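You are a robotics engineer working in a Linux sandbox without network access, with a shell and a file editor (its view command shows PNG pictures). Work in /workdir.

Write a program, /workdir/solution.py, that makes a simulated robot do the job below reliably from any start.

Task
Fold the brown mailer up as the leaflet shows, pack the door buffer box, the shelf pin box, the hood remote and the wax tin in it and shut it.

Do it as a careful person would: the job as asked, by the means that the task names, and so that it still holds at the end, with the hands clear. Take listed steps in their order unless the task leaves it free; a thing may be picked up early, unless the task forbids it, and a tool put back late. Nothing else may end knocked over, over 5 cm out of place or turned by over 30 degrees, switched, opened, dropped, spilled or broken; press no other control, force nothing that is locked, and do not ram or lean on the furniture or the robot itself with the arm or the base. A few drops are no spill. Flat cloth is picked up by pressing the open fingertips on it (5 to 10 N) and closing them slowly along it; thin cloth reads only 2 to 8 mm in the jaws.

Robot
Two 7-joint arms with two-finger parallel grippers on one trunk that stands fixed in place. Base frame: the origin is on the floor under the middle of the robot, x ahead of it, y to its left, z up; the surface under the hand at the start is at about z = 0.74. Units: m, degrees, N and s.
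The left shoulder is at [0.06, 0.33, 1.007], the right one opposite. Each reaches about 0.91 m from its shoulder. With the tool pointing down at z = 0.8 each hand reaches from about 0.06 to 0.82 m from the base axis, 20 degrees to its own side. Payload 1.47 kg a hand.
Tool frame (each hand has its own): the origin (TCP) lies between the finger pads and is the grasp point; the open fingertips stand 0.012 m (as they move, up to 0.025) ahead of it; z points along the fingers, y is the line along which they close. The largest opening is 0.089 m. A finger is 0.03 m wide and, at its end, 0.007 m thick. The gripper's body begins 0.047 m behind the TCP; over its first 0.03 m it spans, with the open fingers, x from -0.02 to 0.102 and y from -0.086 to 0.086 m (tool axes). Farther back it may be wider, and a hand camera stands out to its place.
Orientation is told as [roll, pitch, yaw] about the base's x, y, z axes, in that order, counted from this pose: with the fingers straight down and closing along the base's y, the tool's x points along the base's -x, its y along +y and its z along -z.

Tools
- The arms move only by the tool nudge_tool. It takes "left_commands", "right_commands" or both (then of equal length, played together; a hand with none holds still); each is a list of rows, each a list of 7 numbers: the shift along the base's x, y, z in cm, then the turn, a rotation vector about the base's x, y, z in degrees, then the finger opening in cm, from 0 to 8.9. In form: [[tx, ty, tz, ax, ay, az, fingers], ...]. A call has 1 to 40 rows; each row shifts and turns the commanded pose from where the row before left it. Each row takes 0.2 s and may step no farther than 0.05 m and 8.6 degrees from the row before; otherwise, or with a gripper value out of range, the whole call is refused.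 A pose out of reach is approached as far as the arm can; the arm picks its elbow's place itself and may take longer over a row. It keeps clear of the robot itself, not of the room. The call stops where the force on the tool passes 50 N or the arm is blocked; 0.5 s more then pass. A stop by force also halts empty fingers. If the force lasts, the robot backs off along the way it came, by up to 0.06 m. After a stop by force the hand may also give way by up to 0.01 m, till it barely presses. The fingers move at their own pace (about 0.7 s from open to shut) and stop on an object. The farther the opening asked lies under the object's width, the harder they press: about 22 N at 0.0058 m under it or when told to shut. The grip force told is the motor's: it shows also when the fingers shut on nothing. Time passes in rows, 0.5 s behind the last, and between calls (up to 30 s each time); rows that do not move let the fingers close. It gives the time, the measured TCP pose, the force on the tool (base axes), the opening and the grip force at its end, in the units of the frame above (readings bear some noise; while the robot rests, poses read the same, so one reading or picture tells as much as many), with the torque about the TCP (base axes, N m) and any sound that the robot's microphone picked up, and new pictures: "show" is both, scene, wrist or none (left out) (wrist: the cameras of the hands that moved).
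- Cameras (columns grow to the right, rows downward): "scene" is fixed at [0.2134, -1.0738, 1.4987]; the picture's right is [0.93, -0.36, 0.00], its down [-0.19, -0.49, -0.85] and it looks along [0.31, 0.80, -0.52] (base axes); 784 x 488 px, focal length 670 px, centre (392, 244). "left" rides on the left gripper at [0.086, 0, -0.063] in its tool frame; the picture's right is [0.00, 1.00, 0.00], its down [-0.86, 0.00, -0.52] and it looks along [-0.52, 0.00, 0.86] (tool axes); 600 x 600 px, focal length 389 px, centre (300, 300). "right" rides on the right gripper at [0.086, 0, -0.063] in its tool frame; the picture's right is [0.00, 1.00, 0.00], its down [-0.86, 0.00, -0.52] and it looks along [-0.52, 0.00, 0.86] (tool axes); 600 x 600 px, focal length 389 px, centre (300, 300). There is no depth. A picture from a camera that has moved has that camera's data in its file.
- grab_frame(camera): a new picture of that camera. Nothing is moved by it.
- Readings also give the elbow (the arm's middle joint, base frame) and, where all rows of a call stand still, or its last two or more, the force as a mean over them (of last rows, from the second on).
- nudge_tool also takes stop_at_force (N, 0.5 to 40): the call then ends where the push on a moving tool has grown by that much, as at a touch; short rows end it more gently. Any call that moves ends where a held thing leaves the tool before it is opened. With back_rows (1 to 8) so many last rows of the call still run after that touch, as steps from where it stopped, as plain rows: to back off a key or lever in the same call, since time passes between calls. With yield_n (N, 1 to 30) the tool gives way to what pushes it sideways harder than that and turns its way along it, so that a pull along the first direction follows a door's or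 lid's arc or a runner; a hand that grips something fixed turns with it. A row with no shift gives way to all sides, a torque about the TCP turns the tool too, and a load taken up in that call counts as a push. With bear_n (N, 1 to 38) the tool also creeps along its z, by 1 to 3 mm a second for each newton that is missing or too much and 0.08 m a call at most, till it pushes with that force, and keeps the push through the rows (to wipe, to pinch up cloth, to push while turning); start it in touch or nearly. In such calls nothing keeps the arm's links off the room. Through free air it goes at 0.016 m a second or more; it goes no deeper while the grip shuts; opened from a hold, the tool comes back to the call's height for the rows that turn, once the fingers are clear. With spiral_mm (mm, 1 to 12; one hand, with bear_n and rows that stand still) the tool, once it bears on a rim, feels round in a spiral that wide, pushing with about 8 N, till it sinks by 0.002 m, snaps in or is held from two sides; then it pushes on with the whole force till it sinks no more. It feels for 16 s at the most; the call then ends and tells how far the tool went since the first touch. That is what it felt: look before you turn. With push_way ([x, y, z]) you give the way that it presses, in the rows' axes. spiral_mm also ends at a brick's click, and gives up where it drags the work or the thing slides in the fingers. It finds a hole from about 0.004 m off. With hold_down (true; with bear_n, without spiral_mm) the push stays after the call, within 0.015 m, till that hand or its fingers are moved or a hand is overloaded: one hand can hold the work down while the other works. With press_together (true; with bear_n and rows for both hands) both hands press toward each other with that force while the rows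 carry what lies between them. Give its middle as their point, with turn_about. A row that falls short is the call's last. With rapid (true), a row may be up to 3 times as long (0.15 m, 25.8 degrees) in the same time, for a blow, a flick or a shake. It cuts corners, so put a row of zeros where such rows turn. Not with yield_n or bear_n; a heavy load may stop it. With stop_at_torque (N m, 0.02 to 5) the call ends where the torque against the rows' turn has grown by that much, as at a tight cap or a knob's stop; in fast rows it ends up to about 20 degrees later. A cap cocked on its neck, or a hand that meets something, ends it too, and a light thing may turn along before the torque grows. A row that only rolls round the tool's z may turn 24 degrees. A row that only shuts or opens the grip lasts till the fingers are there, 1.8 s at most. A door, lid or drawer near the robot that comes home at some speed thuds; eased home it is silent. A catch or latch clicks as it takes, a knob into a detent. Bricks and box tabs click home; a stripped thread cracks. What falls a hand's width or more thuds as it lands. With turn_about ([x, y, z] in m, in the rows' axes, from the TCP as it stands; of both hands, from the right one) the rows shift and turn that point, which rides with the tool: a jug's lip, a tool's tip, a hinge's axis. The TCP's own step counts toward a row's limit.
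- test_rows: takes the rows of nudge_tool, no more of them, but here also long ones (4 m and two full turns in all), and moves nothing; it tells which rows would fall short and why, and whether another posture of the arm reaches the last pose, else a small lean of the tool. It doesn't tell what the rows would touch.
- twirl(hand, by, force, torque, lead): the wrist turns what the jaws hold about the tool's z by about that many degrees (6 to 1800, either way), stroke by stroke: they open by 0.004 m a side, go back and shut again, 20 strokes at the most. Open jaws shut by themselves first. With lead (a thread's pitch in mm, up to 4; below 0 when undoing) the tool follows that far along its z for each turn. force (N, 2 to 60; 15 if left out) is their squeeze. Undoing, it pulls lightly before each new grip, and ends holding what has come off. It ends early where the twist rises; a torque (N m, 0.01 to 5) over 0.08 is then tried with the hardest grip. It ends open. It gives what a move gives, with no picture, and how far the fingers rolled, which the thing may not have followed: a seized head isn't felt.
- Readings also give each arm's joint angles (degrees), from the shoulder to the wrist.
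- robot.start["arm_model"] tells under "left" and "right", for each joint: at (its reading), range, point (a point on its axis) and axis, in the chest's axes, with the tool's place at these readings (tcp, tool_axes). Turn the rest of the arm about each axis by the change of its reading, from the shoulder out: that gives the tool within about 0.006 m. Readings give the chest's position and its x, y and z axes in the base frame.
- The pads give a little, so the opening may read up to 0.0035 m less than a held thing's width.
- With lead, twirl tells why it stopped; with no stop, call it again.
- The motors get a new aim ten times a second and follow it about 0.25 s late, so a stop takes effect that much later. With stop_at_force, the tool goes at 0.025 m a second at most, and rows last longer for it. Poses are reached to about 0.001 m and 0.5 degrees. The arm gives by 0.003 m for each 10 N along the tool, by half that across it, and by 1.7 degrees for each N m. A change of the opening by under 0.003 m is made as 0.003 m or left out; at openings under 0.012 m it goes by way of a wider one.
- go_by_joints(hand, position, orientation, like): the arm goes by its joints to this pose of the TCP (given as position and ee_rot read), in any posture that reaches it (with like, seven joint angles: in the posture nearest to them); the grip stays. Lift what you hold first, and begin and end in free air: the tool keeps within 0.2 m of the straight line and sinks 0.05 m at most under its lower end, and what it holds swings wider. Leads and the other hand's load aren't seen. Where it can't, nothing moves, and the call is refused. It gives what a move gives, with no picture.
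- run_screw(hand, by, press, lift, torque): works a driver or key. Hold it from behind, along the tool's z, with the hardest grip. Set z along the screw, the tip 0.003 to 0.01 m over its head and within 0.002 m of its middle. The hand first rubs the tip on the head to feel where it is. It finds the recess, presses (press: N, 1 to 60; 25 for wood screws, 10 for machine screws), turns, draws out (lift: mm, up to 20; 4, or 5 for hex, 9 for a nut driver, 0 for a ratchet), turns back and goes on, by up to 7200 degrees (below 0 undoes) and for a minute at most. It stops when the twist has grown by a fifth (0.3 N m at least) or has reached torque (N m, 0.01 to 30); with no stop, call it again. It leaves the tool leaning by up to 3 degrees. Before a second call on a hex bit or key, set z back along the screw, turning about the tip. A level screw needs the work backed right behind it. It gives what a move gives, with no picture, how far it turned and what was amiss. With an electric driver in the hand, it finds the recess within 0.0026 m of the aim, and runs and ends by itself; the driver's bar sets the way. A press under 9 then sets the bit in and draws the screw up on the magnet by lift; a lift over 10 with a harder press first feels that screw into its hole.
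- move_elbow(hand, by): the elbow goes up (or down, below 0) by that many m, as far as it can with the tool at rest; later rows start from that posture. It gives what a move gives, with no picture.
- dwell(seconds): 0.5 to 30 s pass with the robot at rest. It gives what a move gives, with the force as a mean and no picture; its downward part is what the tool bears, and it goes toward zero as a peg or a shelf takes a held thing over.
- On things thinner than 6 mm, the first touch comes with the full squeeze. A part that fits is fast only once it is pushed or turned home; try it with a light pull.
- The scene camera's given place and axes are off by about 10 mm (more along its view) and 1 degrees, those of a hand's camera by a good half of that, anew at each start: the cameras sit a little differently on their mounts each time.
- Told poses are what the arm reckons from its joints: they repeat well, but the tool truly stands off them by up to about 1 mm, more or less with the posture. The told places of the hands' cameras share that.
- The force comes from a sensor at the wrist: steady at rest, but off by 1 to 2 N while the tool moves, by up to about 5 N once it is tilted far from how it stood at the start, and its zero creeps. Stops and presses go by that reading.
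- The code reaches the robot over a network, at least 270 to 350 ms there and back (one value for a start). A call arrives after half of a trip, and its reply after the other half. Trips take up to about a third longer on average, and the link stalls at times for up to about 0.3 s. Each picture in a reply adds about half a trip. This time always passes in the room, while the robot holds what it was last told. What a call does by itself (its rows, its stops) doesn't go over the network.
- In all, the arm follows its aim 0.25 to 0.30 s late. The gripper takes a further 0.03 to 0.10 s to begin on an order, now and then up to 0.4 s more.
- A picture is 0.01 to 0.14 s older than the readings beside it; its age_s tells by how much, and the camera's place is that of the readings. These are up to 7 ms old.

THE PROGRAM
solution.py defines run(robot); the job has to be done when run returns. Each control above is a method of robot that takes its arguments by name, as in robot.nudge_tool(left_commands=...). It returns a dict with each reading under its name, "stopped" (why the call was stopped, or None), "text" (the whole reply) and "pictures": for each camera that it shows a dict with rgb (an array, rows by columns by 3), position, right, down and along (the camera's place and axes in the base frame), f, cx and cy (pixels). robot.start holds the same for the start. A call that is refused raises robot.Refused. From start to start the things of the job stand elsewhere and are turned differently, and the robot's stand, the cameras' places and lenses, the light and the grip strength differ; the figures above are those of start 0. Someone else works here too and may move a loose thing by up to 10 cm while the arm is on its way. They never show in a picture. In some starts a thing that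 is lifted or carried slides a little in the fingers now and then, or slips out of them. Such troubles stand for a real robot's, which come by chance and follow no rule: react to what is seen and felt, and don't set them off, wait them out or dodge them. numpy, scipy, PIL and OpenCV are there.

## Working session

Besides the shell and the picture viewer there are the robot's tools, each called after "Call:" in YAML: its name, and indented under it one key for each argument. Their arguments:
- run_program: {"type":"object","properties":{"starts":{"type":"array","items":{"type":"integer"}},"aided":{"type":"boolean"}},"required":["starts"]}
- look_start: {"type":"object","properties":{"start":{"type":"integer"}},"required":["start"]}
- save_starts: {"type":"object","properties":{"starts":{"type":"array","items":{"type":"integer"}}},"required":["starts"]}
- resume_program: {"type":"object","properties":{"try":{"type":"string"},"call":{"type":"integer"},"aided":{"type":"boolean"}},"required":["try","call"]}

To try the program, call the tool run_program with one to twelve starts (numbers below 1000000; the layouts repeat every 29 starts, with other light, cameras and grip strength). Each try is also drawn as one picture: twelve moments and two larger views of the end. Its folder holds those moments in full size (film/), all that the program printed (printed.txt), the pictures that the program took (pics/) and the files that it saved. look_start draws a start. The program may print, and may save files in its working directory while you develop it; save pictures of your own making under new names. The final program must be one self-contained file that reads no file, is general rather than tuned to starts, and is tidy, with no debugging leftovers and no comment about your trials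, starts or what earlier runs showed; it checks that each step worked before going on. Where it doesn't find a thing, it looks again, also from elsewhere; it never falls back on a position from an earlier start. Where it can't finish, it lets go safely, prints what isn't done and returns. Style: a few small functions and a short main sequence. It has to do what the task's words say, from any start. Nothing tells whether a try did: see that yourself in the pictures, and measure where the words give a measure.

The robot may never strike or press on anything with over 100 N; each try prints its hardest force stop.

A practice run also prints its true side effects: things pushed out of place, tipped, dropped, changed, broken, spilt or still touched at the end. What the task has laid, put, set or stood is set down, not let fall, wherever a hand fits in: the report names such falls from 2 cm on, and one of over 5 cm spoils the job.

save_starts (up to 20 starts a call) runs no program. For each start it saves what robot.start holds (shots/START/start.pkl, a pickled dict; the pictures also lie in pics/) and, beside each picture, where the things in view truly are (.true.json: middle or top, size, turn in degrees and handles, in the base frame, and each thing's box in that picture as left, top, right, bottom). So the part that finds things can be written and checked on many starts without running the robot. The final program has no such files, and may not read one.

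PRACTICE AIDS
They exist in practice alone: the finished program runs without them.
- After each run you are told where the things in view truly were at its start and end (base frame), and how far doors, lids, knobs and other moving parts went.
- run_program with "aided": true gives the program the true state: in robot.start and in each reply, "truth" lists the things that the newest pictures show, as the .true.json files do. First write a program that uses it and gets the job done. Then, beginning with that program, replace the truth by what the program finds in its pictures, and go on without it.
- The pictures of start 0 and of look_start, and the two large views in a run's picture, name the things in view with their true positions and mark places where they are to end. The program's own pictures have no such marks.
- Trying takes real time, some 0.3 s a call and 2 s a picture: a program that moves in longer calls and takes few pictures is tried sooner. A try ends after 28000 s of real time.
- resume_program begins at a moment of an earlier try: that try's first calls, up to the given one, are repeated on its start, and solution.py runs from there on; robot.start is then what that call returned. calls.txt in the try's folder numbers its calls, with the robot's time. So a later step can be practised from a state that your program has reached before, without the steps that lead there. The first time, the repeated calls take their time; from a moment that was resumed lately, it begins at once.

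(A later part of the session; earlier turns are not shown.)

```bash
cd /workdir; cat src/e_things.py dev/log.py dev/e.py dev/mk2.sh
```

```text
# ---------------------------------------------------------------- handling the things

def reach_of(h, point):
    return np.linalg.norm((point - shoulder(h))[..., :2], axis=-1)


def side_of(scene, thing):
    return LEFT if thing.frame.y > scene.frame.world(MIDDLE)[1] else RIGHT


def grasp_of(h, thing, height=4):
    """The pose that takes the thing: across its width, or leaning back from it where it lies far off."""
    at = thing.frame.origin
    away, lean = azimuth_of(at - shoulder(h)), ramp(reach_of(h, at), [FAR, 700, 820, 860], [0, 10, 26, 34])
    if thing.round:
        camera, width = away if lean else h * 90, thing.width
    elif lean:
        quarters = round((away - thing.frame.yaw) / 90)
        camera, width = thing.frame.yaw + 90 * quarters, (thing.width, thing.length)[quarters % 2]
        lean /= np.sqrt(cos(camera - away))
    else:
        camera, width = -h * (-135 + (-h * thing.frame.yaw + 135) % 180), thing.width
    return BASE.pose(vec(*at[:2], thing.floor + height + 13 * sin(lean)), attitude(camera, lean, camera + 180), width)


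def lane(scene, h, pose, height):
    """The pose moved out beside the mailer, where the hand passes the standing lid."""
    u, v, _ = scene.frame.local(pose.at)
    if scene.folds['back'] > 45:
        v = h * max(h * v, 265)
    return pose._replace(at=scene.frame.world((u, v, height)))


def hover_over(bot, scene, h, name):
    """Go over the thing and look at it, till it is seen where it was expected. Tells whether it was."""
    for height in (140, 70, 70, 70):
        before = scene.things[name]
        hover = grasp_of(h, before).opened(OPEN).shifted(height * UP)
        bot.travel({h: [lane(scene, h, hover, 170), hover] if height > 70 else [hover]})
        thing = search_thing(name, [bot.view(h)], around(before.frame, 180, 3))
        if thing is None:
            return False
        scene.things[name] = thing
        if height == 70 and np.linalg.norm(thing.frame.origin - before.frame.origin) < 15:
            return True
    return False


def leave(bot, scene, h):
    """Take the empty hand up from a thing on the table and back beside the mailer."""
    risen = bot.aim[h].at_height(170)
    bot.travel({h: [risen, lane(scene, h, risen, 170)]})


def pick(bot, scene, name, height=4):
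    """Close a hand on the thing. Gives that hand and the thing as it lay."""
    for _ in range(5):
        h = side_of(scene, scene.things[name])
        if not hover_over(bot, scene, h, name):
            leave(bot, scene, h)
            scene.search(name)
            continue
        grasp = grasp_of(h, scene.things[name], height)
        wide = grasp.opened(min(grasp.width + 24, OPEN))
        bot.travel({h: [wide.shifted(28 * UP)]})
        if bot.move(h, wide, step=5, stop_at_force=8) and abs(bot.grip(h, grasp.width - 7) - grasp.width + 1) < 3.5:
            return h, scene.things[name]
        bot.grip(h, wide.width)
        leave(bot, scene, h)
    raise Failed(f'the {name} could not be taken')


def holds(bot, h):
    return bot.pose(h).width > bot.aim[h].width + 2


def set_down(bot, h, pose):
    """Lower what the hand holds till it stands, and let go of it. Tells how high above the pose that was."""
    width = bot.pose(h).width
    bot.move(h, pose.shifted(-5 * UP), step=3, stop_at_force=3)
    height = bot.pose(h).at[2] - pose.at[2]
    bot.grip(h, width + 7)
    return height


def room_for(thing, blocked):
    """For each cell of DESK, how far the thing would lie from the blocked cells if it were there."""
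    stamp = around(BASE, 48, DESK.step).footprint(Thing(thing.name, Frame(0, 0, thing.frame.yaw)))
    return distance_from(cv2.dilate(np.uint8(blocked), stamp))


def free_spot(scene, h, thing, zone):
    """The nearest place on the hand's side where the thing is out of the way and easy to take."""
    others = sum(DESK.footprint(other) for other in scene.things.values() if other.name != thing.name)
    room = np.min([room_for(thing, zone) - 8, room_for(thing, ~scene.table), room_for(thing, others) - 12,
                   FAR - 10 - reach_of(h, DESK.points), h * scene.goal.local(DESK.points)[..., 1]], 0)
    cost = np.linalg.norm(DESK.points - thing.frame.origin, axis=2) - 30 * np.minimum(room, 22)
    if room.max() <= 0:
        raise Failed(f'there is no room for the {thing.name}')
    return DESK.points[np.unravel_index(cost.argmin(), cost.shape)]


def move_aside(bot, scene, name, zone):
    h, thing = pick(bot, scene, name)
    spot = free_spot(scene, h, thing, zone)
    goal = bot.aim[h].shifted(spot - thing.frame.origin)
    if bot.move(h, bot.aim[h].shifted(24 * UP), goal.shifted(24 * UP), goal.shifted(8 * UP), step=25) and holds(bot, h):
        set_down(bot, h, goal)
    bot.grip(h, min(goal.width + 27, OPEN))
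    bot.shift(h, 40 * UP)
    scene.things[name] = Thing(name, Frame(*(spot + bot.aim[h].at - goal.at)[:2], thing.frame.yaw))
    found = hover_over(bot, scene, h, name)
    leave(bot, scene, h)
    if not found:
        scene.search(name)


def in_the_way(scene, zone):
    """The names of the things that lie in the zone or too far off."""
    return [name for name, thing in scene.things.items() if not thing.floor and (
        distance_from(zone)[DESK.footprint(thing) > 0].min() < 10
        or reach_of(side_of(scene, thing), thing.frame.origin) > FAR)]


def clear_away(bot, scene):
    zone = work_zone(scene.frame, scene.goal)
    until(lambda: not in_the_way(scene, zone), lambda: move_aside(bot, scene, in_the_way(scene, zone)[0], zone),
          'making room', 10)


# ---------------------------------------------------------------- bringing the blank to the table's edge

CREEP = 1.2  # fingertips that drag the card go this much farther than it does


def work_place(scene):
    """Where the blank is folded: square to the table, its front wall a little over the edge."""
    x = scene.edge.x + 95
    v = min(np.clip(scene.edge.local(scene.frame.origin)[1], -60, 50), ramp(x, [490, 525, 565], [50, 0, -110]))
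    return Frame(*scene.edge.world((95, v, 0))[:2], scene.edge.yaw)


def stroke(frame, goal, share=1.0):
    """Where the blank is after this share of one stroke toward the goal."""
    yaw = frame.yaw + share * np.clip(wrap(goal.yaw - frame.yaw), -50, 50)
    middle = (1 - share) * frame.world(MIDDLE) + share * goal.world(MIDDLE)
    return Frame(*(middle - rot(UP, yaw) @ MIDDLE)[:2], yaw)


def work_zone(frame, goal):
    """The cells of DESK that the blank sweeps on its way, and those that the hands need round it."""
    u, v, _ = np.moveaxis(goal.local(DESK.points), 2, 0)
    zone = (abs(u) < 35) & (abs(v) < 320) | (abs(u - 255) < 60) & (abs(v + 130) < 40)
    zone |= np.hypot(u - 59, np.maximum(abs(v) - 141, 0)) < 85
    for _ in range(4):
        for share in np.linspace(0, 1, 20):
            zone |= DESK.footprint(Mailer(stroke(frame, goal, share))) > 0
        frame = stroke(frame, goal)
    return zone


def in_place(scene):
    u, v, _ = scene.goal.local(scene.frame.origin)
    return abs(u) < 8 and abs(v) < 10 and abs(wrap(scene.frame.yaw - scene.goal.yaw)) < 2.5


def drag_points(scene):
    """For each hand the middle of a small flap that stays on the table, in reach and well to its side."""
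    frames = [stroke(scene.frame, scene.goal, share) for share in (0, CREEP / 2, CREEP)]
    spots = [vec(u, s * v, 0) for u, v in ((-90, 120), (0, 130), (0, 198), (90, 120), (185, 112)) for s in BOTH]

    def margin(pair):
        left, right = (np.array([frame.world(spot) for frame in frames]) for spot in pair)
        return min(*(left - right)[:, 1] / 2 - 80, *scene.edge.local(np.r_[left, right])[:, 0],
                   *730 - reach_of(LEFT, left), *730 - reach_of(RIGHT, right))

    return dict(zip(BOTH, max(permutations(spots, 2), key=margin)))


def drag(bot, scene):
    """Slide the blank under two fingertips by one stroke."""
    clear_away(bot, scene)
    points = drag_points(scene)

    def pose(h, share, z=0):
        point = stroke(scene.frame, scene.goal, share).world(points[h])
        return BASE.pose(BASE.local(point) + (z + 7) * UP, attitude(h * 90, 15, h * 100))

    bot.travel({h: [pose(h, 0).at_height(bot.aim[h].at[2] - TABLE), pose(h, 0, 20)] for h in BOTH})
    heights = {h: bot.touch(h, pose(h, 0)) for h in BOTH}
    count = int(max(np.linalg.norm(pose(h, CREEP).at - pose(h, 0).at) for h in BOTH) / 7) + 2
    shares = [0, 0, 0, 0, *np.linspace(0, CREEP, min(count, 35))]
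    bot.move_both({h: [pose(h, k, heights[h]) for k in shares] for h in BOTH}, bear_n=9)
    bot.let_up(BOTH, 60)
    scene.mailer = Mailer(stroke(scene.frame, scene.goal))
    scene.check()


# ======== dev layer
import pickle, time, traceback
np.set_printoptions(precision=1, suppress=True, linewidth=200)
Frame.__repr__ = lambda s: f'F({s.x:.1f},{s.y:.1f},{s.yaw:.1f})'
TR = {}
import builtins
LOG=open('log.txt','w')
def print(*a,**k): builtins.print(*a,**{**k,'file':LOG},flush=True)
def resumed(bot,run):
    d=pickle.load(open(f'/workdir/runs/{run}/scene.pkl','rb')); sc=Scene.__new__(Scene); sc.bot=bot
    for h in BOTH: bot.cameras[h].error,bot.cameras[h].gain=d['cams'][h]
    sc.edge=Frame(d['edge'][0],0,d['edge'][1]); sh=DESK.points.shape[:2]; sc.table=np.unpackbits(d['table'])[:sh[0]*sh[1]].reshape(sh)>0
    for c in ('scene','left','right'): bot.robot.grab_frame(camera=c)
    F,A=truth_mailer(); sc.mailer=Mailer(F,{k:v for k,v in A.items() if abs(v)>2}); sc.goal=work_place(sc); sc.things={}
    for n in KINDS:
        t=TR.get(n)
        if t: c=np.array(t['centre'])*1000; sc.things[n]=Thing(n,Frame(c[0],c[1],t['yaw']+90*(n=='hood remote')),3*(abs(F.local(c))[:2]<(59,95)).all())
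    report(0,sc); return sc
def guarded(f):
    try: f()
    except Exception: traceback.print_exc(file=LOG); LOG.flush(); builtins.print('FAILED')
def short(k): return (''.join(w[0] for w in k[0].split())+k[0][1]*(k[0] in('top','wing'))+'RxL'[k[1]+1]) if isinstance(k,tuple) else k[0]
def tkey(n):
    w=n.split(); s={'left':1,'right':-1}.get(w[0])
    if s is None: return w[0]
    return ({'front':'front ear','back':'back ear','outer':'outer','inner':'inner','wall':'top','lid':'wing'}[w[1]],s)
def truth_mailer():
    T=TR
    if 'brown mailer' not in T: return None
    m=T['brown mailer']; F=Frame(m['centre'][0]*1000,m['centre'][1]*1000,wrap(m['yaw']+90))
    if 'left outer wall' in T and 'right outer wall' in T:
        d=np.array(T['left outer wall']['pivot'])-np.array(T['right outer wall']['pivot']); F=Frame(F.x,F.y,wrap(azimuth_of(d)-90))
    a={tkey(k):t['now'] for k,t in T.items() if 'now' in t}
    for k,t in T.items():
        if k.endswith(' ear') and k.split()[1] not in a:
            ax=np.array(t['axis']); ax=ax*np.sign(ax[2]+1e-9); a[k.split()[1]]=np.degrees(np.arctan2(ax[2],(F.axes.T@ax)[0]*(1 if 'back' in k else -1))) if ax[2]>.1 else 0
    return F,a
class Spy:
    def __init__(s,r): s.r=r; s.start=r.start; s.Refused=r.Refused; s.n=0
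    def __getattr__(s,k):
        def call(**kw):
            rep=getattr(s.r,k)(**kw); s.n+=1
            if k=='grab_frame' and rep.get('truth'):
                tr=rep['truth']; tr=tr['things'] if isinstance(tr,dict) else tr
                TR.update({t['name'].replace('brown mailer ',''):t for t in tr})
            for l in rep['text'].split('\n'):
                if k!='grab_frame' and l and not l.startswith(('t:','left_','right_','chest','pictures')) and 'joints allow' not in l and 'changed by as much' not in l and not ('stop_at_force' in kw and 'grown' in l) and not l.startswith(QUIET): print(f'  >{s.n}',l[:150])
            return rep
        return call
QUIET=('hardest press','stops so far')
def hook(owner,name,after=None,before=None):
    f=getattr(owner,name) if owner else globals()[name]
    def g(*a,**k):
        if before: before(*a,**k)
        r=f(*a,**k)
        if after: after(r,*a,**k)
        return r
    setattr(owner,name,g) if owner else globals().__setitem__(name,g)
def report(seen,sc,*a):
    t=truth_mailer(); f=sc.frame
    if t:
        F,A=t; o=f'err{vec(f.x-F.x,f.y-F.y,wrap(f.yaw-F.yaw))} '+' '.join(f"{short(k)}={v:.0f}/{A.get(k,-99):.0f}" for k,v in sc.folds.items() if abs(v)>.5 or abs(A.get(k,0))>2)
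    else: o=' '.join(f"{short(k)}={v:.0f}" for k,v in sc.folds.items() if abs(v)>.5)
    print(f'#{sc.bot.robot.n} {f} {seen or 0:.2f} {o}')
def keep(sc):
    pickle.dump(dict(cams={h:(c.error,c.gain) for h,c in sc.bot.cameras.items()},edge=(sc.edge.x,sc.edge.yaw),table=np.packbits(sc.table)),open('scene.pkl','wb'))
hook(Scene,'check',report,lambda *a:TR.clear())
hook(Scene,'__init__',lambda r,sc,b:(report(0,sc),print('edge',sc.edge),keep(sc)))
def thing_seen(r,name,views,chart,floor=0):
    t=TR.get(name)
    if r is None: print('  not seen',name,t and t['centre'])
    elif t:
        e=vec(r.frame.x-t['centre'][0]*1000,r.frame.y-t['centre'][1]*1000,wrap(2*(r.frame.yaw-t['yaw']-90*(name=='hood remote')))/2*(name!='wax tin'))
        if abs(e).max()>3.5: print('  thing off',name,r.frame,e,len(views))
hook(None,'search_thing',thing_seen)
def is_short(r,b,h):
    if r: print(f'  SHORT {b.robot.n}',NAME[h],b.pose(h).at-b.aim[h].at,turn_of(b.pose(h).axes@b.aim[h].axes.T),b.force(h),b.read(h,'joint angles').round())
hook(Bot,'fell_short',is_short)
hook(None,'free_spot',lambda r,sc,h,t,z:print(f'#{sc.bot.robot.n} aside',t.name,t.frame,r[:2]))
def rep(bot,F,tag='',hands=BOTH,q=False):
    print(f'  {bot.robot.n}',tag,*[f"|{NAME[h][0]} {F.local(bot.tip(h))} F{F.axes.T@bot.force(h)} w{bot.pose(h).width:.0f}"+(f" q{bot.read(h,'joint angles').round().astype(int)}" if q else '') for h in hands])
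def run(robot):
    bot=Bot(Spy(robot))
    def f():
        scene=resumed(bot,'050_start62'); scene.goal=Frame(484,20,0); scene.check()
        for a in ((8,5,2),(8,10,6),(5,10,6),(5,5,6)):
            print(a,scene.frame.world(MIDDLE),scene.goal.world(MIDDLE)); drag(bot,scene,*a)
    guarded(f)
#!/bin/bash
cd /workdir; cat src/*.py "$@" > solution.py; python3 -c "import ast;ast.parse(open('solution.py').read())"
```

```bash
cd /workdir; cat dev/lib.py dev/steps.py
```

```text
import numpy as np, cv2, json, pickle
from scipy.spatial.transform import Rotation as Rot
np.set_printoptions(precision=1, suppress=True, linewidth=200)
R0 = np.diag([-1.0, 1.0, -1.0])
L, R_ = 1, -1
NAME = {1: 'left', -1: 'right'}
TABLE = 740.0
def sin(a): return np.sin(np.radians(a))
def cos(a): return np.cos(np.radians(a))
def rot(axis, deg):
    a = np.asarray({'x':(1,0,0),'y':(0,1,0),'z':(0,0,1)}[axis] if isinstance(axis,str) else axis, float)
    return Rot.from_rotvec(a/np.linalg.norm(a)*np.radians(deg)).as_matrix()
def ee(r): return Rot.from_euler('xyz', r, degrees=True).as_matrix() @ R0
def rpy(R): return Rot.from_matrix(R @ R0).as_euler('xyz', degrees=True).tolist()
def rv(R): return np.degrees(Rot.from_matrix(R).as_rotvec())
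def tiplen(w): return np.sqrt(55**2-(w/2-9)**2)-29.9
def att(cam, lean=0, toward=0):
    """tool attitude: camera at azimuth cam, body leaning by lean toward azimuth toward"""
    return rot((-sin(toward), cos(toward), 0), lean) @ rot('z', cam-180) @ R0
class Frame:
    def __init__(s, x, y, yaw, z=TABLE): s.o=np.array([x,y,z],float); s.yaw=yaw; s.R=rot('z',yaw)
    def P(s, p): return s.o+s.R@np.asarray(p,float)
    def inv(s, p): return s.R.T@(np.asarray(p)-s.o)
    def pose(s, p, A, w=0, finger=None):
        """TCP pose that puts the fingertips' middle (or the pad edge of the finger lying in direction `finger`) at p"""
        off=np.array([0,0,tiplen(w)])
        if finger is not None:
            off[1]=w/2*np.sign(A[:,1]@np.asarray(finger,float)); off[0]=-15*np.clip(A[2,0]/0.15,-1,1)
        return s.P(np.asarray(p,float)-A@off), s.R@A, w
    def __repr__(s): return f'F({s.o[0]:.1f},{s.o[1]:.1f},{s.yaw:.1f})'
class Bot:
    def __init__(s, robot):
        s.r = robot; s.last = robot.start; s.cmd = {}; s.truth=robot.start.get('truth')
        for h in (1,-1): s.cmd[h] = [*s.meas(h), min(s.width(h),89)]
    def get(s,h,k): return np.array(s.last[NAME[h]+'_'+k])
    def meas(s, h): return s.get(h,'position')*1000, ee(s.get(h,'ee_rot'))
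    def width(s,h): return float(s.get(h,'width'))*1000
    def force(s,h): return s.get(h,'contact_force')
    def tip(s,h):
        p,R=s.meas(h); return p+R[:,2]*tiplen(s.width(h))
    def sync(s, h): s.cmd[h][:2] = s.meas(h)
    def shifted(s,h,d,w=None): return s.cmd[h][0]+np.asarray(d,float), s.cmd[h][1], s.cmd[h][2] if w is None else w
    def dense(s, h, way, step, turn):
        p,R,w = s.cmd[h]; out=[]
        for q,Q,v in way:
            q = p if q is None else np.asarray(q,float); Q = R if Q is None else Q; v = w if v is None else v
            r = rv(Q@R.T); n = max(1,int(np.ceil(max(np.linalg.norm(q-p)/step, np.linalg.norm(r)/turn)-1e-6)))
            for i in range(1,n+1):
                out.append((p+(q-p)*i/n, Rot.from_rotvec(np.radians(r)*i/n).as_matrix()@R, w+(v-w)*i/n))
            p,R,w=q,Q,v
        return out
    def go(s, ways, step=35, turn=7.0, quiet=False, **kw):
        D = {h:s.dense(h,w,step,turn) for h,w in ways.items()}
        n = max(map(len,D.values()))
        for h in D: D[h] += [D[h][-1]]*(n-len(D[h]))
        for i in range(0,n,40):
            args={}
            for h in D:
                rows=[]; p,R,w = s.cmd[h]
                for q,Q,v in D[h][i:i+40]:
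                    rows.append([*((q-p)/10).tolist(), *rv(Q@R.T).tolist(), float(np.clip(v/10,0,8.9))]); p,R,w=q,Q,v
                s.cmd[h]=[p,R,w]; args[NAME[h]+'_commands']=rows
            s.last = s.r.nudge_tool(**args, **kw)
            s.extra(kw)
            for h in D:
                p,R=s.meas(h); e=np.linalg.norm(p-s.cmd[h][0]); a=np.linalg.norm(rv(R@s.cmd[h][1].T))
                if (e>5+np.linalg.norm(s.force(h)) or a>4) and not s.last['stopped'] and 'bear_n' not in kw and not quiet: print('OFF',NAME[h],round(e,1),round(a,1),s.get(h,'joint angles')); s.sync(h)
            if s.last['stopped'] or 'bear_n' in kw or 'yield_n' in kw:
                for h in D: s.sync(h)
            if s.last['stopped']: break
        return s.last
    def mv(s,h,*way,**kw): return s.go({h:list(way)},**kw)
    def extra(s,kw={}):
        for l in s.last['text'].split('\n'):
            if l and not l.startswith(('t:','left_','right_','chest','pictures')) and 'joints allow' not in l and 'changed by as much' not in l: print('  >',l[:220])
    def jump(s,h,pose,like=None):
        kw={} if like is None else dict(like=list(map(float,like)))
        if abs(s.cmd[h][2]-pose[2])>1: s.mv(h,(None,None,pose[2]))
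        s.last=s.r.go_by_joints(hand=NAME[h],position=(pose[0]/1000).tolist(),orientation=rpy(pose[1]),**kw); s.extra(); s.sync(h)
    def rep(s,F,tag='',hands=(1,-1),q=False):
        print(tag,*[f"|{NAME[h][0]} {F.inv(s.tip(h))} F{F.R.T@s.force(h)} w{s.width(h):.0f}"+(f" q{s.get(h,'joint angles').round().astype(int)}" if q else '') for h in hands])
    def pic(s,cam):
        r=s.r.grab_frame(camera=NAME.get(cam,cam)); s.truth=r.get('truth'); ('heard' in r['text']) and print(r['text']); return r['pictures'][NAME.get(cam,cam)]
    def ang(s,cams=('scene',),tag='',only=None):
        T={}
        for c in cams: s.pic(c); T.update(things(s.truth))
        a={''.join(w[0] for w in k.split())+('i' if k.endswith('wing') else ''):round(t['now']) for k,t in T.items() if 'now' in t}
        m=T.get('brown mailer')
        for k,t in T.items():
            if k.endswith(' ear') and m and k.split()[1][0]+'w' not in a:
                ax=np.array(t['axis']); ax=ax*np.sign(ax[2]+1e-9); a[k.split()[1][0]+'w']=round(np.degrees(np.arctan2(ax[2],(tframe(T).R.T@ax)[0]*(1 if 'back' in k else -1)))) if ax[2]>.1 else 0
        print(tag,' '.join(f'{k}={v}' for k,v in sorted(a.items()) if (v and not only) or (only and k in only)), m and (tframe(T),m['tilt'],m['centre'][2])); s.T=T; return a
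def things(tr):
    if isinstance(tr,dict) and 'things' not in tr: return tr
    tr = tr['things'] if isinstance(tr,dict) else tr
    return {t['name'].replace('brown mailer ',''):t for t in tr}
def tframe(tr):
    T=things(tr); m=T['brown mailer']; yaw=m['yaw']+90
    for a,b_ in (('left inner wall','right inner wall'),('left outer wall','right outer wall')):
        if a in T and b_ in T and abs(T['left outer wall']['now'] if 'left outer wall' in T else 0)<999:
            d=np.array(T[a]['pivot'])-np.array(T[b_]['pivot']); yaw=np.degrees(np.arctan2(d[1],d[0]))-90; break
    return Frame(m['centre'][0]*1000,m['centre'][1]*1000,(yaw+180)%360-180)
SHOULDER = lambda h: np.array([60.0, 330.0*h, 1007.0])
def like(j7): return [45, 25, -20, 115, 15, 40, j7]
def touch(b, h, F, p, A, w=0, finger=None):
    """lower the hand from 8 mm over p till it touches; gives the height of the touch"""
    p=np.asarray(p,float)
    b.mv(h, F.pose(p+[0,0,6],A,w,finger))
    b.mv(h, F.pose(p-[0,0,8],A,w,finger), step=1.5, stop_at_force=2.5)
    return F.inv(b.tip(h))[2]
def bear(b, hands, force):
    ways={}
    for h in hands:
        out=(b.cmd[h][0]-SHOULDER(h))*[1,1,0]; out/=np.linalg.norm(out)
        ways[h]=[b.shifted(h,-0.33*force*out*k) for k in (0,0.2,0.5,0.75,0.9,1,1,1,1,1)]
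    b.go(ways,bear_n=force,hold_down=True,push_way=[0,0,-1])
    b.held={**getattr(b,'held',{}),**{h:force for h in hands}}
def hold(b,h,F,p,A,w,force):
    touch(b,h,F,p,A,w); bear(b,(h,),force)
def unhold(b,hands,up=40):
    goal={h:(b.meas(h)[0]+[0,0,up],None,b.cmd[h][2]) for h in hands}
    ways={}
    for h in hands:
        out=(b.cmd[h][0]-SHOULDER(h))*[1,1,0]; out/=np.linalg.norm(out); f=max(b.force(h)[2],0)
        ways[h]=[b.shifted(h,(0.33*f*out+UP*f/1.5)*k) for k in (0.25,0.5,0.75,1,1)]
    b.go(ways,quiet=True); b.rep(Frame(0,0,0),'eased',hands)
    for h in hands: b.sync(h)
    for i in range(3):
        b.go({h:[goal[h]] for h in hands},step=12)
        if not b.last['stopped'] and all(np.linalg.norm(b.meas(h)[0]-goal[h][0])<3 for h in hands): break
        print('  unhold again',[b.meas(h)[0]-goal[h][0] for h in hands])
        for h in hands: b.sync(h)
def drag(b,F,G):
    b.go({h:[F.pose((0,h*110,20),att(h*90))] for h in (1,-1)})
    for h in (1,-1): touch(b,h,F,(0,h*110,3),att(h*90))
    b.go({h:[(G.P(F.inv(b.cmd[h][0])),G.R@F.R.T@b.cmd[h][1],None)] for h in (1,-1)},step=5,bear_n=8); b.rep(G,'moved')
    unhold(b,(1,-1),60)
def azi(a): return np.array([cos(a),sin(a),0.0])
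I=np.interp
UP=np.array([0,0,1.0])
def leaning(cam,vec): return att(cam,np.linalg.norm(vec),np.degrees(np.arctan2(vec[1],vec[0])))
def catch(b,h,F,e,n,A,N):
    """pad against the card's edge e with outward normal n; gives the commanded pad point"""
    touch(b,h,F,e+7*n,A,60,n)
    z=max(b.meas(h)[0][2]-F.pose(e,A,60,n)[0][2]-1.5,-4)
    p=e-2*n+[0,0,z]
    b.mv(h,F.pose(e+7*n+[0,0,z],A,60,n))
    for i in range(5):
        b.mv(h,F.pose(p,A,60,n),step=1.5)
        f=F.R.T@b.force(h); got=f@n-0.6*f[2]
        if got>N-1: break
        p=p-n*np.clip((N-got)*0.8,2,5)
    print('catch',i,p-e,f,F.R.T@(b.meas(h)[0]-F.pose(e,A,60,n)[0]))
    return p
def pry(b,h,F,edge,r,o,n,A,N,stops,step=4):
    """lift a flat panel by friction on its cut edge"""
    e=np.array([*edge,0.0]); hinge=e-r*o; axis=np.cross(o,UP)
    p=catch(b,h,F,e,n,A,N); pre=(e-p)@n; a0=0
    for a1 in stops:
        way=[F.pose(hinge+rot(axis,a)@(r*o-pre*n)+UP*I(a,[0,20],[p[2],0.5]),A,60,n) for a in np.linspace(a0,a1,int((a1-a0)*r/57.3/step)+2)[1:]]
        b.mv(h,*way); f=rot(axis,-a1)@F.R.T@b.force(h); print(' pry',a1,round(pre,1),f)
        if f@n<1.5: return a0
        pre+=np.clip(0.7*(N-f@n),-2,3); a0=a1
    b.mv(h,F.pose(hinge+rot(axis,a1-4)@((r+10)*o),A,60,n),step=6)
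    return a1
def back_push(F,angs,gap=None):
    res=[]
    for a in angs:
        A=leaning(-90,[I(a,[15,35],[8,0]),-I(a,[60,130],[20,8])]); pre=I(a,[8,12,30,45],[0,3,3,0]) if gap is None else -gap; d=max(a,90); e=I(a,[8,25],[17,22])
        p=np.array([59+167*cos(a)-e*cos(d)-pre,-120,167*sin(a)-e*sin(d)+1.5])
        res.append(F.pose(p,A,76,(1,0,0)))
    return res
def against(F,p,n,A):
    """closed fingertips beside the card's mid-plane point p, just touching it from the side n"""
    return F.pose(p+n*(1.5+15*abs(A[:,0]@n)+7*abs(A[:,1]@n)),A)
def front_push(F,angs,v,gap=None):
    res=[]
    for a in angs:
        l=I(a,[20,120],[5,14]); A=leaning(-90,[-l,-I(a,[40,120],[0,12])])
        rad=np.array([-cos(a),0,sin(a)]); n=np.array([-sin(a),0,-cos(a)]); H=np.array([-59,v,1.5]); pre=I(a,[0,4,20,45],[0,1,1,0]) if gap is None else -gap
        if a<90-l: res.append(F.pose(H+62*rad+1.5*n+A[:,2]*I(a,[0,60],[10,13])+7*np.array([-cos(l),0,-sin(l)])+[pre,0,0],A))
        else: res.append(against(F,H+I(a,[78,130],[49,46])*rad,n,A))
    return res
def ear_push(F,s,end,angs,wall=78,gap=0):
    res=[]; K=[20,45,70,90,115,140,165]; W=rot('y',end*(90-wall))
    for a in angs:
        rad=W@np.array([-end*sin(a),s*cos(a),0]); n=np.array([end*cos(a),s*sin(a),0]); H=np.array([59*end,95*s,1.5])
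        if end>0:
            A=att(s*I(a,K,[0,30,60,85,90,90,90]),I(a,K,[45,42,36,24,16,16,22]),s*I(a,K,[90,112,120,125,150,180,180])); z=I(a,[20,70],[20,14])
            res.append(against(F,H+z*W[:,2]+40*rad+gap*n,W@n,A))
        else:
            p=H+I(a,[80,100],[56,18])*W[:,2]+I(a,[40,80,125,150],[38,34,34,38])*rad+(16.5+gap)*n
            res.append(F.pose((*p[:2],25),att(-s*max(a,0))))
    return res
def side_pose(F,s,inner,outer,z): return F.pose((-8,s*(98.3+(inner+outer)/2),z),att(180),outer-inner)
def side_push(F,s,angs,gap=0):
    """one finger leads the inner wall round by these angles, the other closes on the outer wall"""
    res=[]
    for a in angs:
        outer=I(a,[22,67,94,136],[0,14,45,90]); top=outer+I(a,[22,67,136,228],[0,10,8,90])
        crease=63.1*azi(outer)[:2]+6.7*azi(top)[:2]+[0,1.5]; r=60.4 if a<90 else I(a,[180,181,240],[44,37,44])
        d,z=crease+r*azi(a)[:2]+1.5*azi(a-90)[:2]
        d+=gap+(7 if a<=180 else 0); z-=16.4 if a<90 else 0
        res.append(side_pose(F,s,d,d+I(a,[120,180],[40,60]) if a<=180 else I(a,[180,195,220],[20,16,1.5]),z))
    return res
def span(a,b,d=6): return np.linspace(a,b,int(abs(b-a)/d)+2)
def raised(pose,dz): return pose[0]+UP*dz,pose[1],pose[2]
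def at_z(pose,z): return np.array([*pose[0][:2],TABLE+z]),pose[1],pose[2]
def flap_hold(b,h,F):
    A=att(h*90,12,h*90); b.mv(h,at_z(b.cmd[h],max(130,b.cmd[h][0][2]-TABLE)),at_z(F.pose((0,h*203,3),A,76),130)); hold(b,h,F,(0,h*203,6),A,76,24)
def ears(b,F,s,wb,wf):
    p0=ear_push(F,s,1,[-15],wb,8)[0]; p1=(p0[0]+F.R@[10,s*70,60],p0[1],0)
    b.mv(s,at_z(b.cmd[s],max(b.cmd[s][0][2]-TABLE,110)),at_z(p1,110),p1,p0); b.rep(F,'be0',(s,),q=True)
    b.mv(s,*ear_push(F,s,1,span(-15,162,5),wb)); b.rep(F,'be',(s,),q=True)
    b.mv(s,*ear_push(F,s,1,span(150,70,8),wb)); b.mv(s,b.shifted(s,(0,s*40,60)))
    p0=ear_push(F,s,-1,[0],wf,14)[0]
    b.mv(s,at_z(b.cmd[s],110),at_z(p0,110),p0); b.rep(F,'fe0',(s,),q=True)
    b.mv(s,*ear_push(F,s,-1,span(0,162,5),wf)); b.rep(F,'fe',(s,),q=True)
    b.mv(s,*ear_push(F,s,-1,span(150,70,8),wf)); b.mv(s,b.shifted(s,(0,s*20,90)));  b.ang((1,-1))
def ear_draw(b,h,F):
    A=att(h*90); b.mv(h,at_z(b.cmd[h],100),F.pose((0,h*100,90),A,80))
    z=touch(b,h,F,(0,h*100,68),A,80); print('ear top',z)
    way=[F.pose((0,h*I(t,[60,90],[100,97]),50.6*sin(t)+44*cos(t)-I(t,[60,70],[0.5,1.5])),A,2*(52+50.6*cos(t)-44*sin(t))) for t in span(63,87,3)]
    b.mv(h,*way); b.rep(F,'drawn',q=True)
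def flap_point(outer,top,wall,r):
    """(outward, up) of the point on the inner wall's back r from its crease; angles from the table"""
    return (63.1*azi(outer)+6.7*azi(top)+r*azi(wall)+1.5*azi(wall-90))[:2]+[0,1.5]
def shut_pose(F,s,d,z): return side_pose(F,s,d+7,d+7,z)
def side_raise(F,s,angs,gap=0):
    res=[]
    for a in angs:
        outer=I(a,[22,67,94,136],[0,14,45,92]); d,z=flap_point(outer,outer+I(a,[22,67],[0,10]),a,60.4 if a<90 else 44)
        res.append(shut_pose(F,s,d+gap,z-(16.4 if a<90 else 0)))
    return res
def astride(F,s,d,z,w,lean=0): return F.pose((-8,s*(98.3+d),z),att(180,lean,s*90),w,(0,-s,0))
def side_roll(F,s,angs):
    res=[]
    for a in angs:
        d,z=flap_point(90,I(a,[185,215],[155,180]),a,I(a,[185,215,245],[37,44,55])); res.append(astride(F,s,d,z,2-d,I(a,[185,215],[13,0])))
    return res
def roll_of(b,h,F):
    x=F.R.T@b.cmd[h][1][:,0]; return (-h*np.degrees(np.arctan2(x[1],x[0]))+145)%360-145
def park(b,F,cams,w=None):
    """hands up and out beside the box, then their cameras swung to these azimuths"""
    ways={}
    for h in cams:
        m=roll_of(b,h,F); z=max(b.cmd[h][0][2]-TABLE,130)
        ways[h]=[at_z(b.cmd[h],z),(F.P((-50,h*245,z)),F.R@att(-h*m),None),(F.P((-50,h*245,130)),None,w)]
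    b.go(ways)
    b.go({h:[(None,F.R@att(-h*m),None) for m in span(roll_of(b,h,F),(-h*c+145)%360-145,20)] for h,c in cams.items()},turn=22)
def pressed(b,h,pose,depth):
    out=(pose[0]-SHOULDER(h))*[1,1,0]; return pose[0]-UP*depth-0.45*depth*out/np.linalg.norm(out),pose[1],pose[2]
def fold_side(b,F,s,first):
    AH=att(-s*90,24,-s*90); n=azi(s*90); AP=att(180,6,s*90); H=(0,-s*35,6); k='rl'[s>0]; only=(k+'ow',k+'wt',k+'iw','fw','bw')
    park(b,F,{s:180,-s:-s*90})
    b.go({-s:[F.pose((*H[:2],110),AH,30),F.pose((*H[:2],30),AH,30)],s:[F.pose((0,s*240,100),AP,60,n),F.pose((0,s*240,40),AP,60,n)]})
    hold(b,-s,F,H,AH,30,24); b.rep(F,'held',q=True)
    a=pry(b,s,F,(0,s*228.5),63,n,n,AP,7.5,(15,30,45,62),3); b.ang((1,-1),only=only)
    if a<60: return False
    p0=side_raise(F,s,[22],10)[0]
    b.mv(s,at_z(p0,b.cmd[s][0][2]-TABLE),p0)
    b.mv(s,*side_raise(F,s,span(22,136,4)),step=12); b.rep(F,'raised',(s,)); b.ang((1,-1),only=only)
    b.mv(s,shut_pose(F,s,90,100),shut_pose(F,s,90,79)); unhold(b,(-s,),90)
    if first: ear_draw(b,-s,F)
    else: b.mv(-s,F.pose((0,-s*95,90),att(-s*90))); hold(b,-s,F,(0,-s*95,66),att(-s*90),0,10)
    b.mv(s,*[shut_pose(F,s,d,z) for d,z in ((-2,79),(-8,75),(-14,70),(-16,66))],step=5)
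    b.mv(s,pressed(b,s,shut_pose(F,s,-19,66),11),step=3); b.rep(F,'ironed'); b.ang((1,-1),only=only)
    b.mv(s,shut_pose(F,s,-15,65),step=6)
    b.mv(s,astride(F,s,-30,70,70),astride(F,s,-30,69,70,13),*side_roll(F,s,span(185,245,6)),step=6,turn=4); b.rep(F,245); b.ang((1,-1),only=only)
    b.mv(s,astride(F,s,-18,14.5,20),astride(F,s,-12,14.5,14),astride(F,s,-3,14.5,0),step=3); b.mv(s,(None,None,0)); b.rep(F,'squeezed'); b.ang((1,-1),only=only)
    b.mv(s,(None,None,24)); b.mv(s,b.shifted(s,(0,0,70)),shut_pose(F,s,-10,80),shut_pose(F,s,-10,67))
    b.mv(s,pressed(b,s,shut_pose(F,s,-10,66),18),step=4); b.rep(F,'pressed'); b.mv(s,shut_pose(F,s,-10,68),shut_pose(F,s,-10,110),step=8)
    unhold(b,(-s,),50); b.ang((1,-1))
```

```bash
cd /workdir; cat dev/pack.py dev/lid.py; ls runs | tail -30
```

```text
W0=Frame(0,0,0)
ITEMS={'door buffer box':(-1,44,(-5,-26),180,(0,-30)),'hood remote':(-1,36,(-5,26),180,(0,34)),'shelf pin box':(1,40,(-2,4),90,(35,0)),'wax tin':(1,48,(-20,4),180,None)}
def wrap(a,lo=-180): return (a-lo)%360+lo
def swing(b,h,pts,cam,w=None):
    """through these TCP points, the camera going round the free way"""
    m0,m1=roll_of(b,h,W0),wrap(-h*cam,-145); P=np.array([b.cmd[h][0],*pts]); s=np.r_[0,np.cumsum(np.linalg.norm(np.diff(P,axis=0),axis=1)+1e-3)]; s/=s[-1]
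    return [(np.array([I(k,s,P[:,i]) for i in range(3)]),att(-h*(m0+(m1-m0)*k)),w) for k in np.unique(np.r_[s,np.linspace(0,1,int(abs(m1-m0)/90)+2)])[1:]]
def pack(b,F,name,c,yaw):
    h,w,(u,v),cam,push=ITEMS[name]; tz=8 if cam==90 else 4; gate=F.P((-50,h*270,130))
    for i in range(2):
        m=wrap(-h*yaw,-145); m=min((x for x in (m-180,m,m+180) if -60<x<185),key=lambda x:abs(x-100))
        b.mv(h,*swing(b,h,[gate]*(1-i)+[W0.P((*c,110-50*i))],-h*m,89),turn=8.4); b.pic(h); t=things(b.truth)[name]; c=np.array(t['centre'][:2])*1000
    A=att(-h*m); G=W0.pose((*c,tz),A,w)
    b.mv(h,(G[0]+UP*35,A,None),(G[0],A,w+30)); b.mv(h,(None,None,w-6)); b.rep(W0,'grip',(h,),q=True)
    b.mv(h,b.shifted(h,(0,0,110)))
    A=att(cam); G=F.pose((u,v,tz+3),A,w)
    b.mv(h,*swing(b,h,[gate,F.P((-50,h*120,130)),G[0]+F.R@[-15,0,100]],cam+F.yaw),turn=8.4); b.rep(F,'over',(h,),q=True)
    b.mv(h,(G[0]+UP*70,G[1],None),(G[0]+UP*8,G[1],None))
    b.mv(h,(G[0]-UP*2,G[1],None),step=3,stop_at_force=3); b.rep(F,'down',(h,))
    b.mv(h,(None,None,w+5)); b.mv(h,b.shifted(h,(0,0,30)))
    if push is not None:
        d=np.array([*push,0.0]); n=d/np.linalg.norm(d); p=np.array([u,v,8.0])-n*(w/2+12)
        if cam==90: A=att(cam,4,180)
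        b.mv(h,F.pose(p-6*n+[0,0,28],A)); b.mv(h,F.pose(p-6*n,A),step=10); b.rep(F,'beside',(h,)); b.mv(h,F.pose(p+d,A),step=10); b.rep(F,'pushed',(h,))
        b.mv(h,F.pose(p+d-8*n,A))
    b.mv(h,b.shifted(h,(-8,0,50)),b.shifted(h,(-25,0,110)))
    b.pic(h); t=things(b.truth); print(name,[(k[0],F.inv(np.array(t[k]['centre'])*1000),t[k]['yaw'],t[k]['tilt']) for k in ITEMS if k in t]); b.ang((h,),only=('fw','l'))
def wing_push(F,s,angs,gap=0):
    res=[]; K=[0,90,130,165]
    for a in angs:
        W=rot('y',I(a,[0,15,90,160],[0,-8,0,7])); rad=W@np.array([-sin(a),s*cos(a),0]); n=W@np.array([cos(a),s*sin(a),0])
        A=leaning(180,[I(a,K,[0,0,-8,-18]),s*I(a,K,[24,25,22,8])])
        res.append(against(F,np.array([59,s*86.5,64.5])+55*W[:,2]+40*rad+gap*n,n,A))
    return res
def lid_point(lid,tuck,r,out=0):
    """point of the tuck flap r from its crease (of the lid, below 0), out off its middle; angles from upright"""
    way=lambda a:np.array([-sin(a),0,cos(a)]); a=lid+(tuck if r>0 else 0)
    return np.array([59,0,64.5])+115*way(lid)+r*way(a)+out*way(a-90)
def tuck_twist(F,h,angs,up=0,w=6):
    return [F.pose(lid_point(0,a,26+up)+[0,h*60,0],rot("y",-a)@att(-h*90,4,h*90),w) for a in angs]
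def between(F,h,a,c):
    d=c-a; return F.pose((a+c)/2+[0,h*45,0],att(h*90,np.degrees(np.arctan2(d[2],d[0])),180),np.linalg.norm(d))
def tuck_bend(F,h,angs,up=0):
    res=[]
    for t in angs:
        a=lid_point(0,t,I(t,[80,100],[36,41]),I(t,[55,90],[5,1.5]))+[0,0,up]; res.append(between(F,h,a,np.array([63,0,a[2]])))
    return res
def lid_lead(F,h,angs):
    K=[0,30,60,68]
    return [between(F,h,lid_point(l,I(l,K,[117,117,116,114]),I(l,K,[41,37,35,33]),1.5),lid_point(l,0,-I(l,K,[18,35,44,46]),1.5)) for l in angs]
def lid_push(F,h,angs):
    return [between(F,h,lid_point(l,0,-46,1.5)-[68,0,0],lid_point(l,0,-46,1.5)) for l in angs]
def rim_hold(b,h,F,force):
    A=att(h*90,10,h*90); p=np.array([-28,h*106,67])
    b.mv(h,F.pose(p+[-20,h*40,60],A,36),F.pose(p+[0,0,15],A,36))
    print('rim',touch(b,h,F,p,A,36)); b.mv(h,b.shifted(h,F.R@[0,-h*2,-2])); bear(b,(h,),force)
def wing(b,F,s):
    only=('l','rlwi','llwi','fw')
    p0=wing_push(F,s,[0],14)[0]
    b.mv(s,(p0[0]+F.R@[-60,s*90,30],p0[1],0),(p0[0]+F.R@[5,s*70,15],p0[1],0),p0); b.rep(F,'w0',q=True)
    a0=0
    for a in (160,):
        b.mv(s,*wing_push(F,s,span(a0,a,5)),step=12); b.rep(F,a); a0=a
    b.mv(s,*wing_push(F,s,span(152,75,8))); b.mv(s,b.shifted(s,(-20,s*60,20))); b.ang((1,-1),only=only)
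def shut(b,F,h):
    only=('l','tf','llwi','rlwi')
    park(b,F,{h:-h*90},24); p0=tuck_twist(F,h,[0],45,24)[0]
    b.mv(h,at_z(b.cmd[h],290),p0,*tuck_twist(F,h,[0],0,24)); b.mv(h,(None,None,6)); b.rep(F,'fork',q=True); a0=0
    for a in (30,75,105):
        b.mv(h,*tuck_twist(F,h,span(a0,a,5))); b.rep(F,a,(h,),q=True); b.ang((1,-1),only=only); a0=a
    b.mv(h,*tuck_twist(F,h,span(100,55,6))); b.mv(h,*tuck_twist(F,h,[55],0,20),*tuck_twist(F,h,[55],55,20)); b.ang((1,-1),only=only)
    p0=tuck_bend(F,h,[55],25)[0]
    b.mv(h,(F.P((-40,h*120,290)),att(-h*90),None),*swing(b,h,[F.P((-40,h*120,290))],h*90)[:0])
    b.mv(h,*swing(b,h,[p0[0]+UP*20],h*90,p0[2]),p0,turn=8.4); b.rep(F,'above',q=True)
    b.mv(h,*tuck_bend(F,h,span(55,117,5)),step=10); b.rep(F,'bent'); b.ang((1,-1),only=only); a0=0
    for a in (15,35,55,68):
        b.mv(h,*lid_lead(F,h,span(a0,a,3))); b.rep(F,a); b.ang((1,-1),only=only); a0=a
    b.mv(h,*lid_push(F,h,[68]),step=5,turn=4); b.rep(F,'let go'); b.ang((1,-1),only=only)
    b.mv(h,*lid_push(F,h,span(68,90,3))); b.rep(F,90); b.ang((1,-1),only=only)
    b.mv(h,pressed(b,h,b.cmd[h],5),step=3); b.rep(F,'pressed'); b.ang((1,-1),only=only)
    b.mv(h,b.shifted(h,(0,0,10)),b.shifted(h,(0,0,70)),step=10); b.ang((1,-1),only=only)
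034_start9
035_start9
036_start9
037_start9
038_start9
039_start9
040_start9
041_start9
042_start9
043_start9
044_start9
045_start9
046_start9
047_start9
048_start9
049_start126
049_start162
049_start192
049_start228
049_start260
049_start29
049_start62
049_start95
050_start126
050_start192
050_start23
050_start29
050_start62
051_start62
052_start62
```

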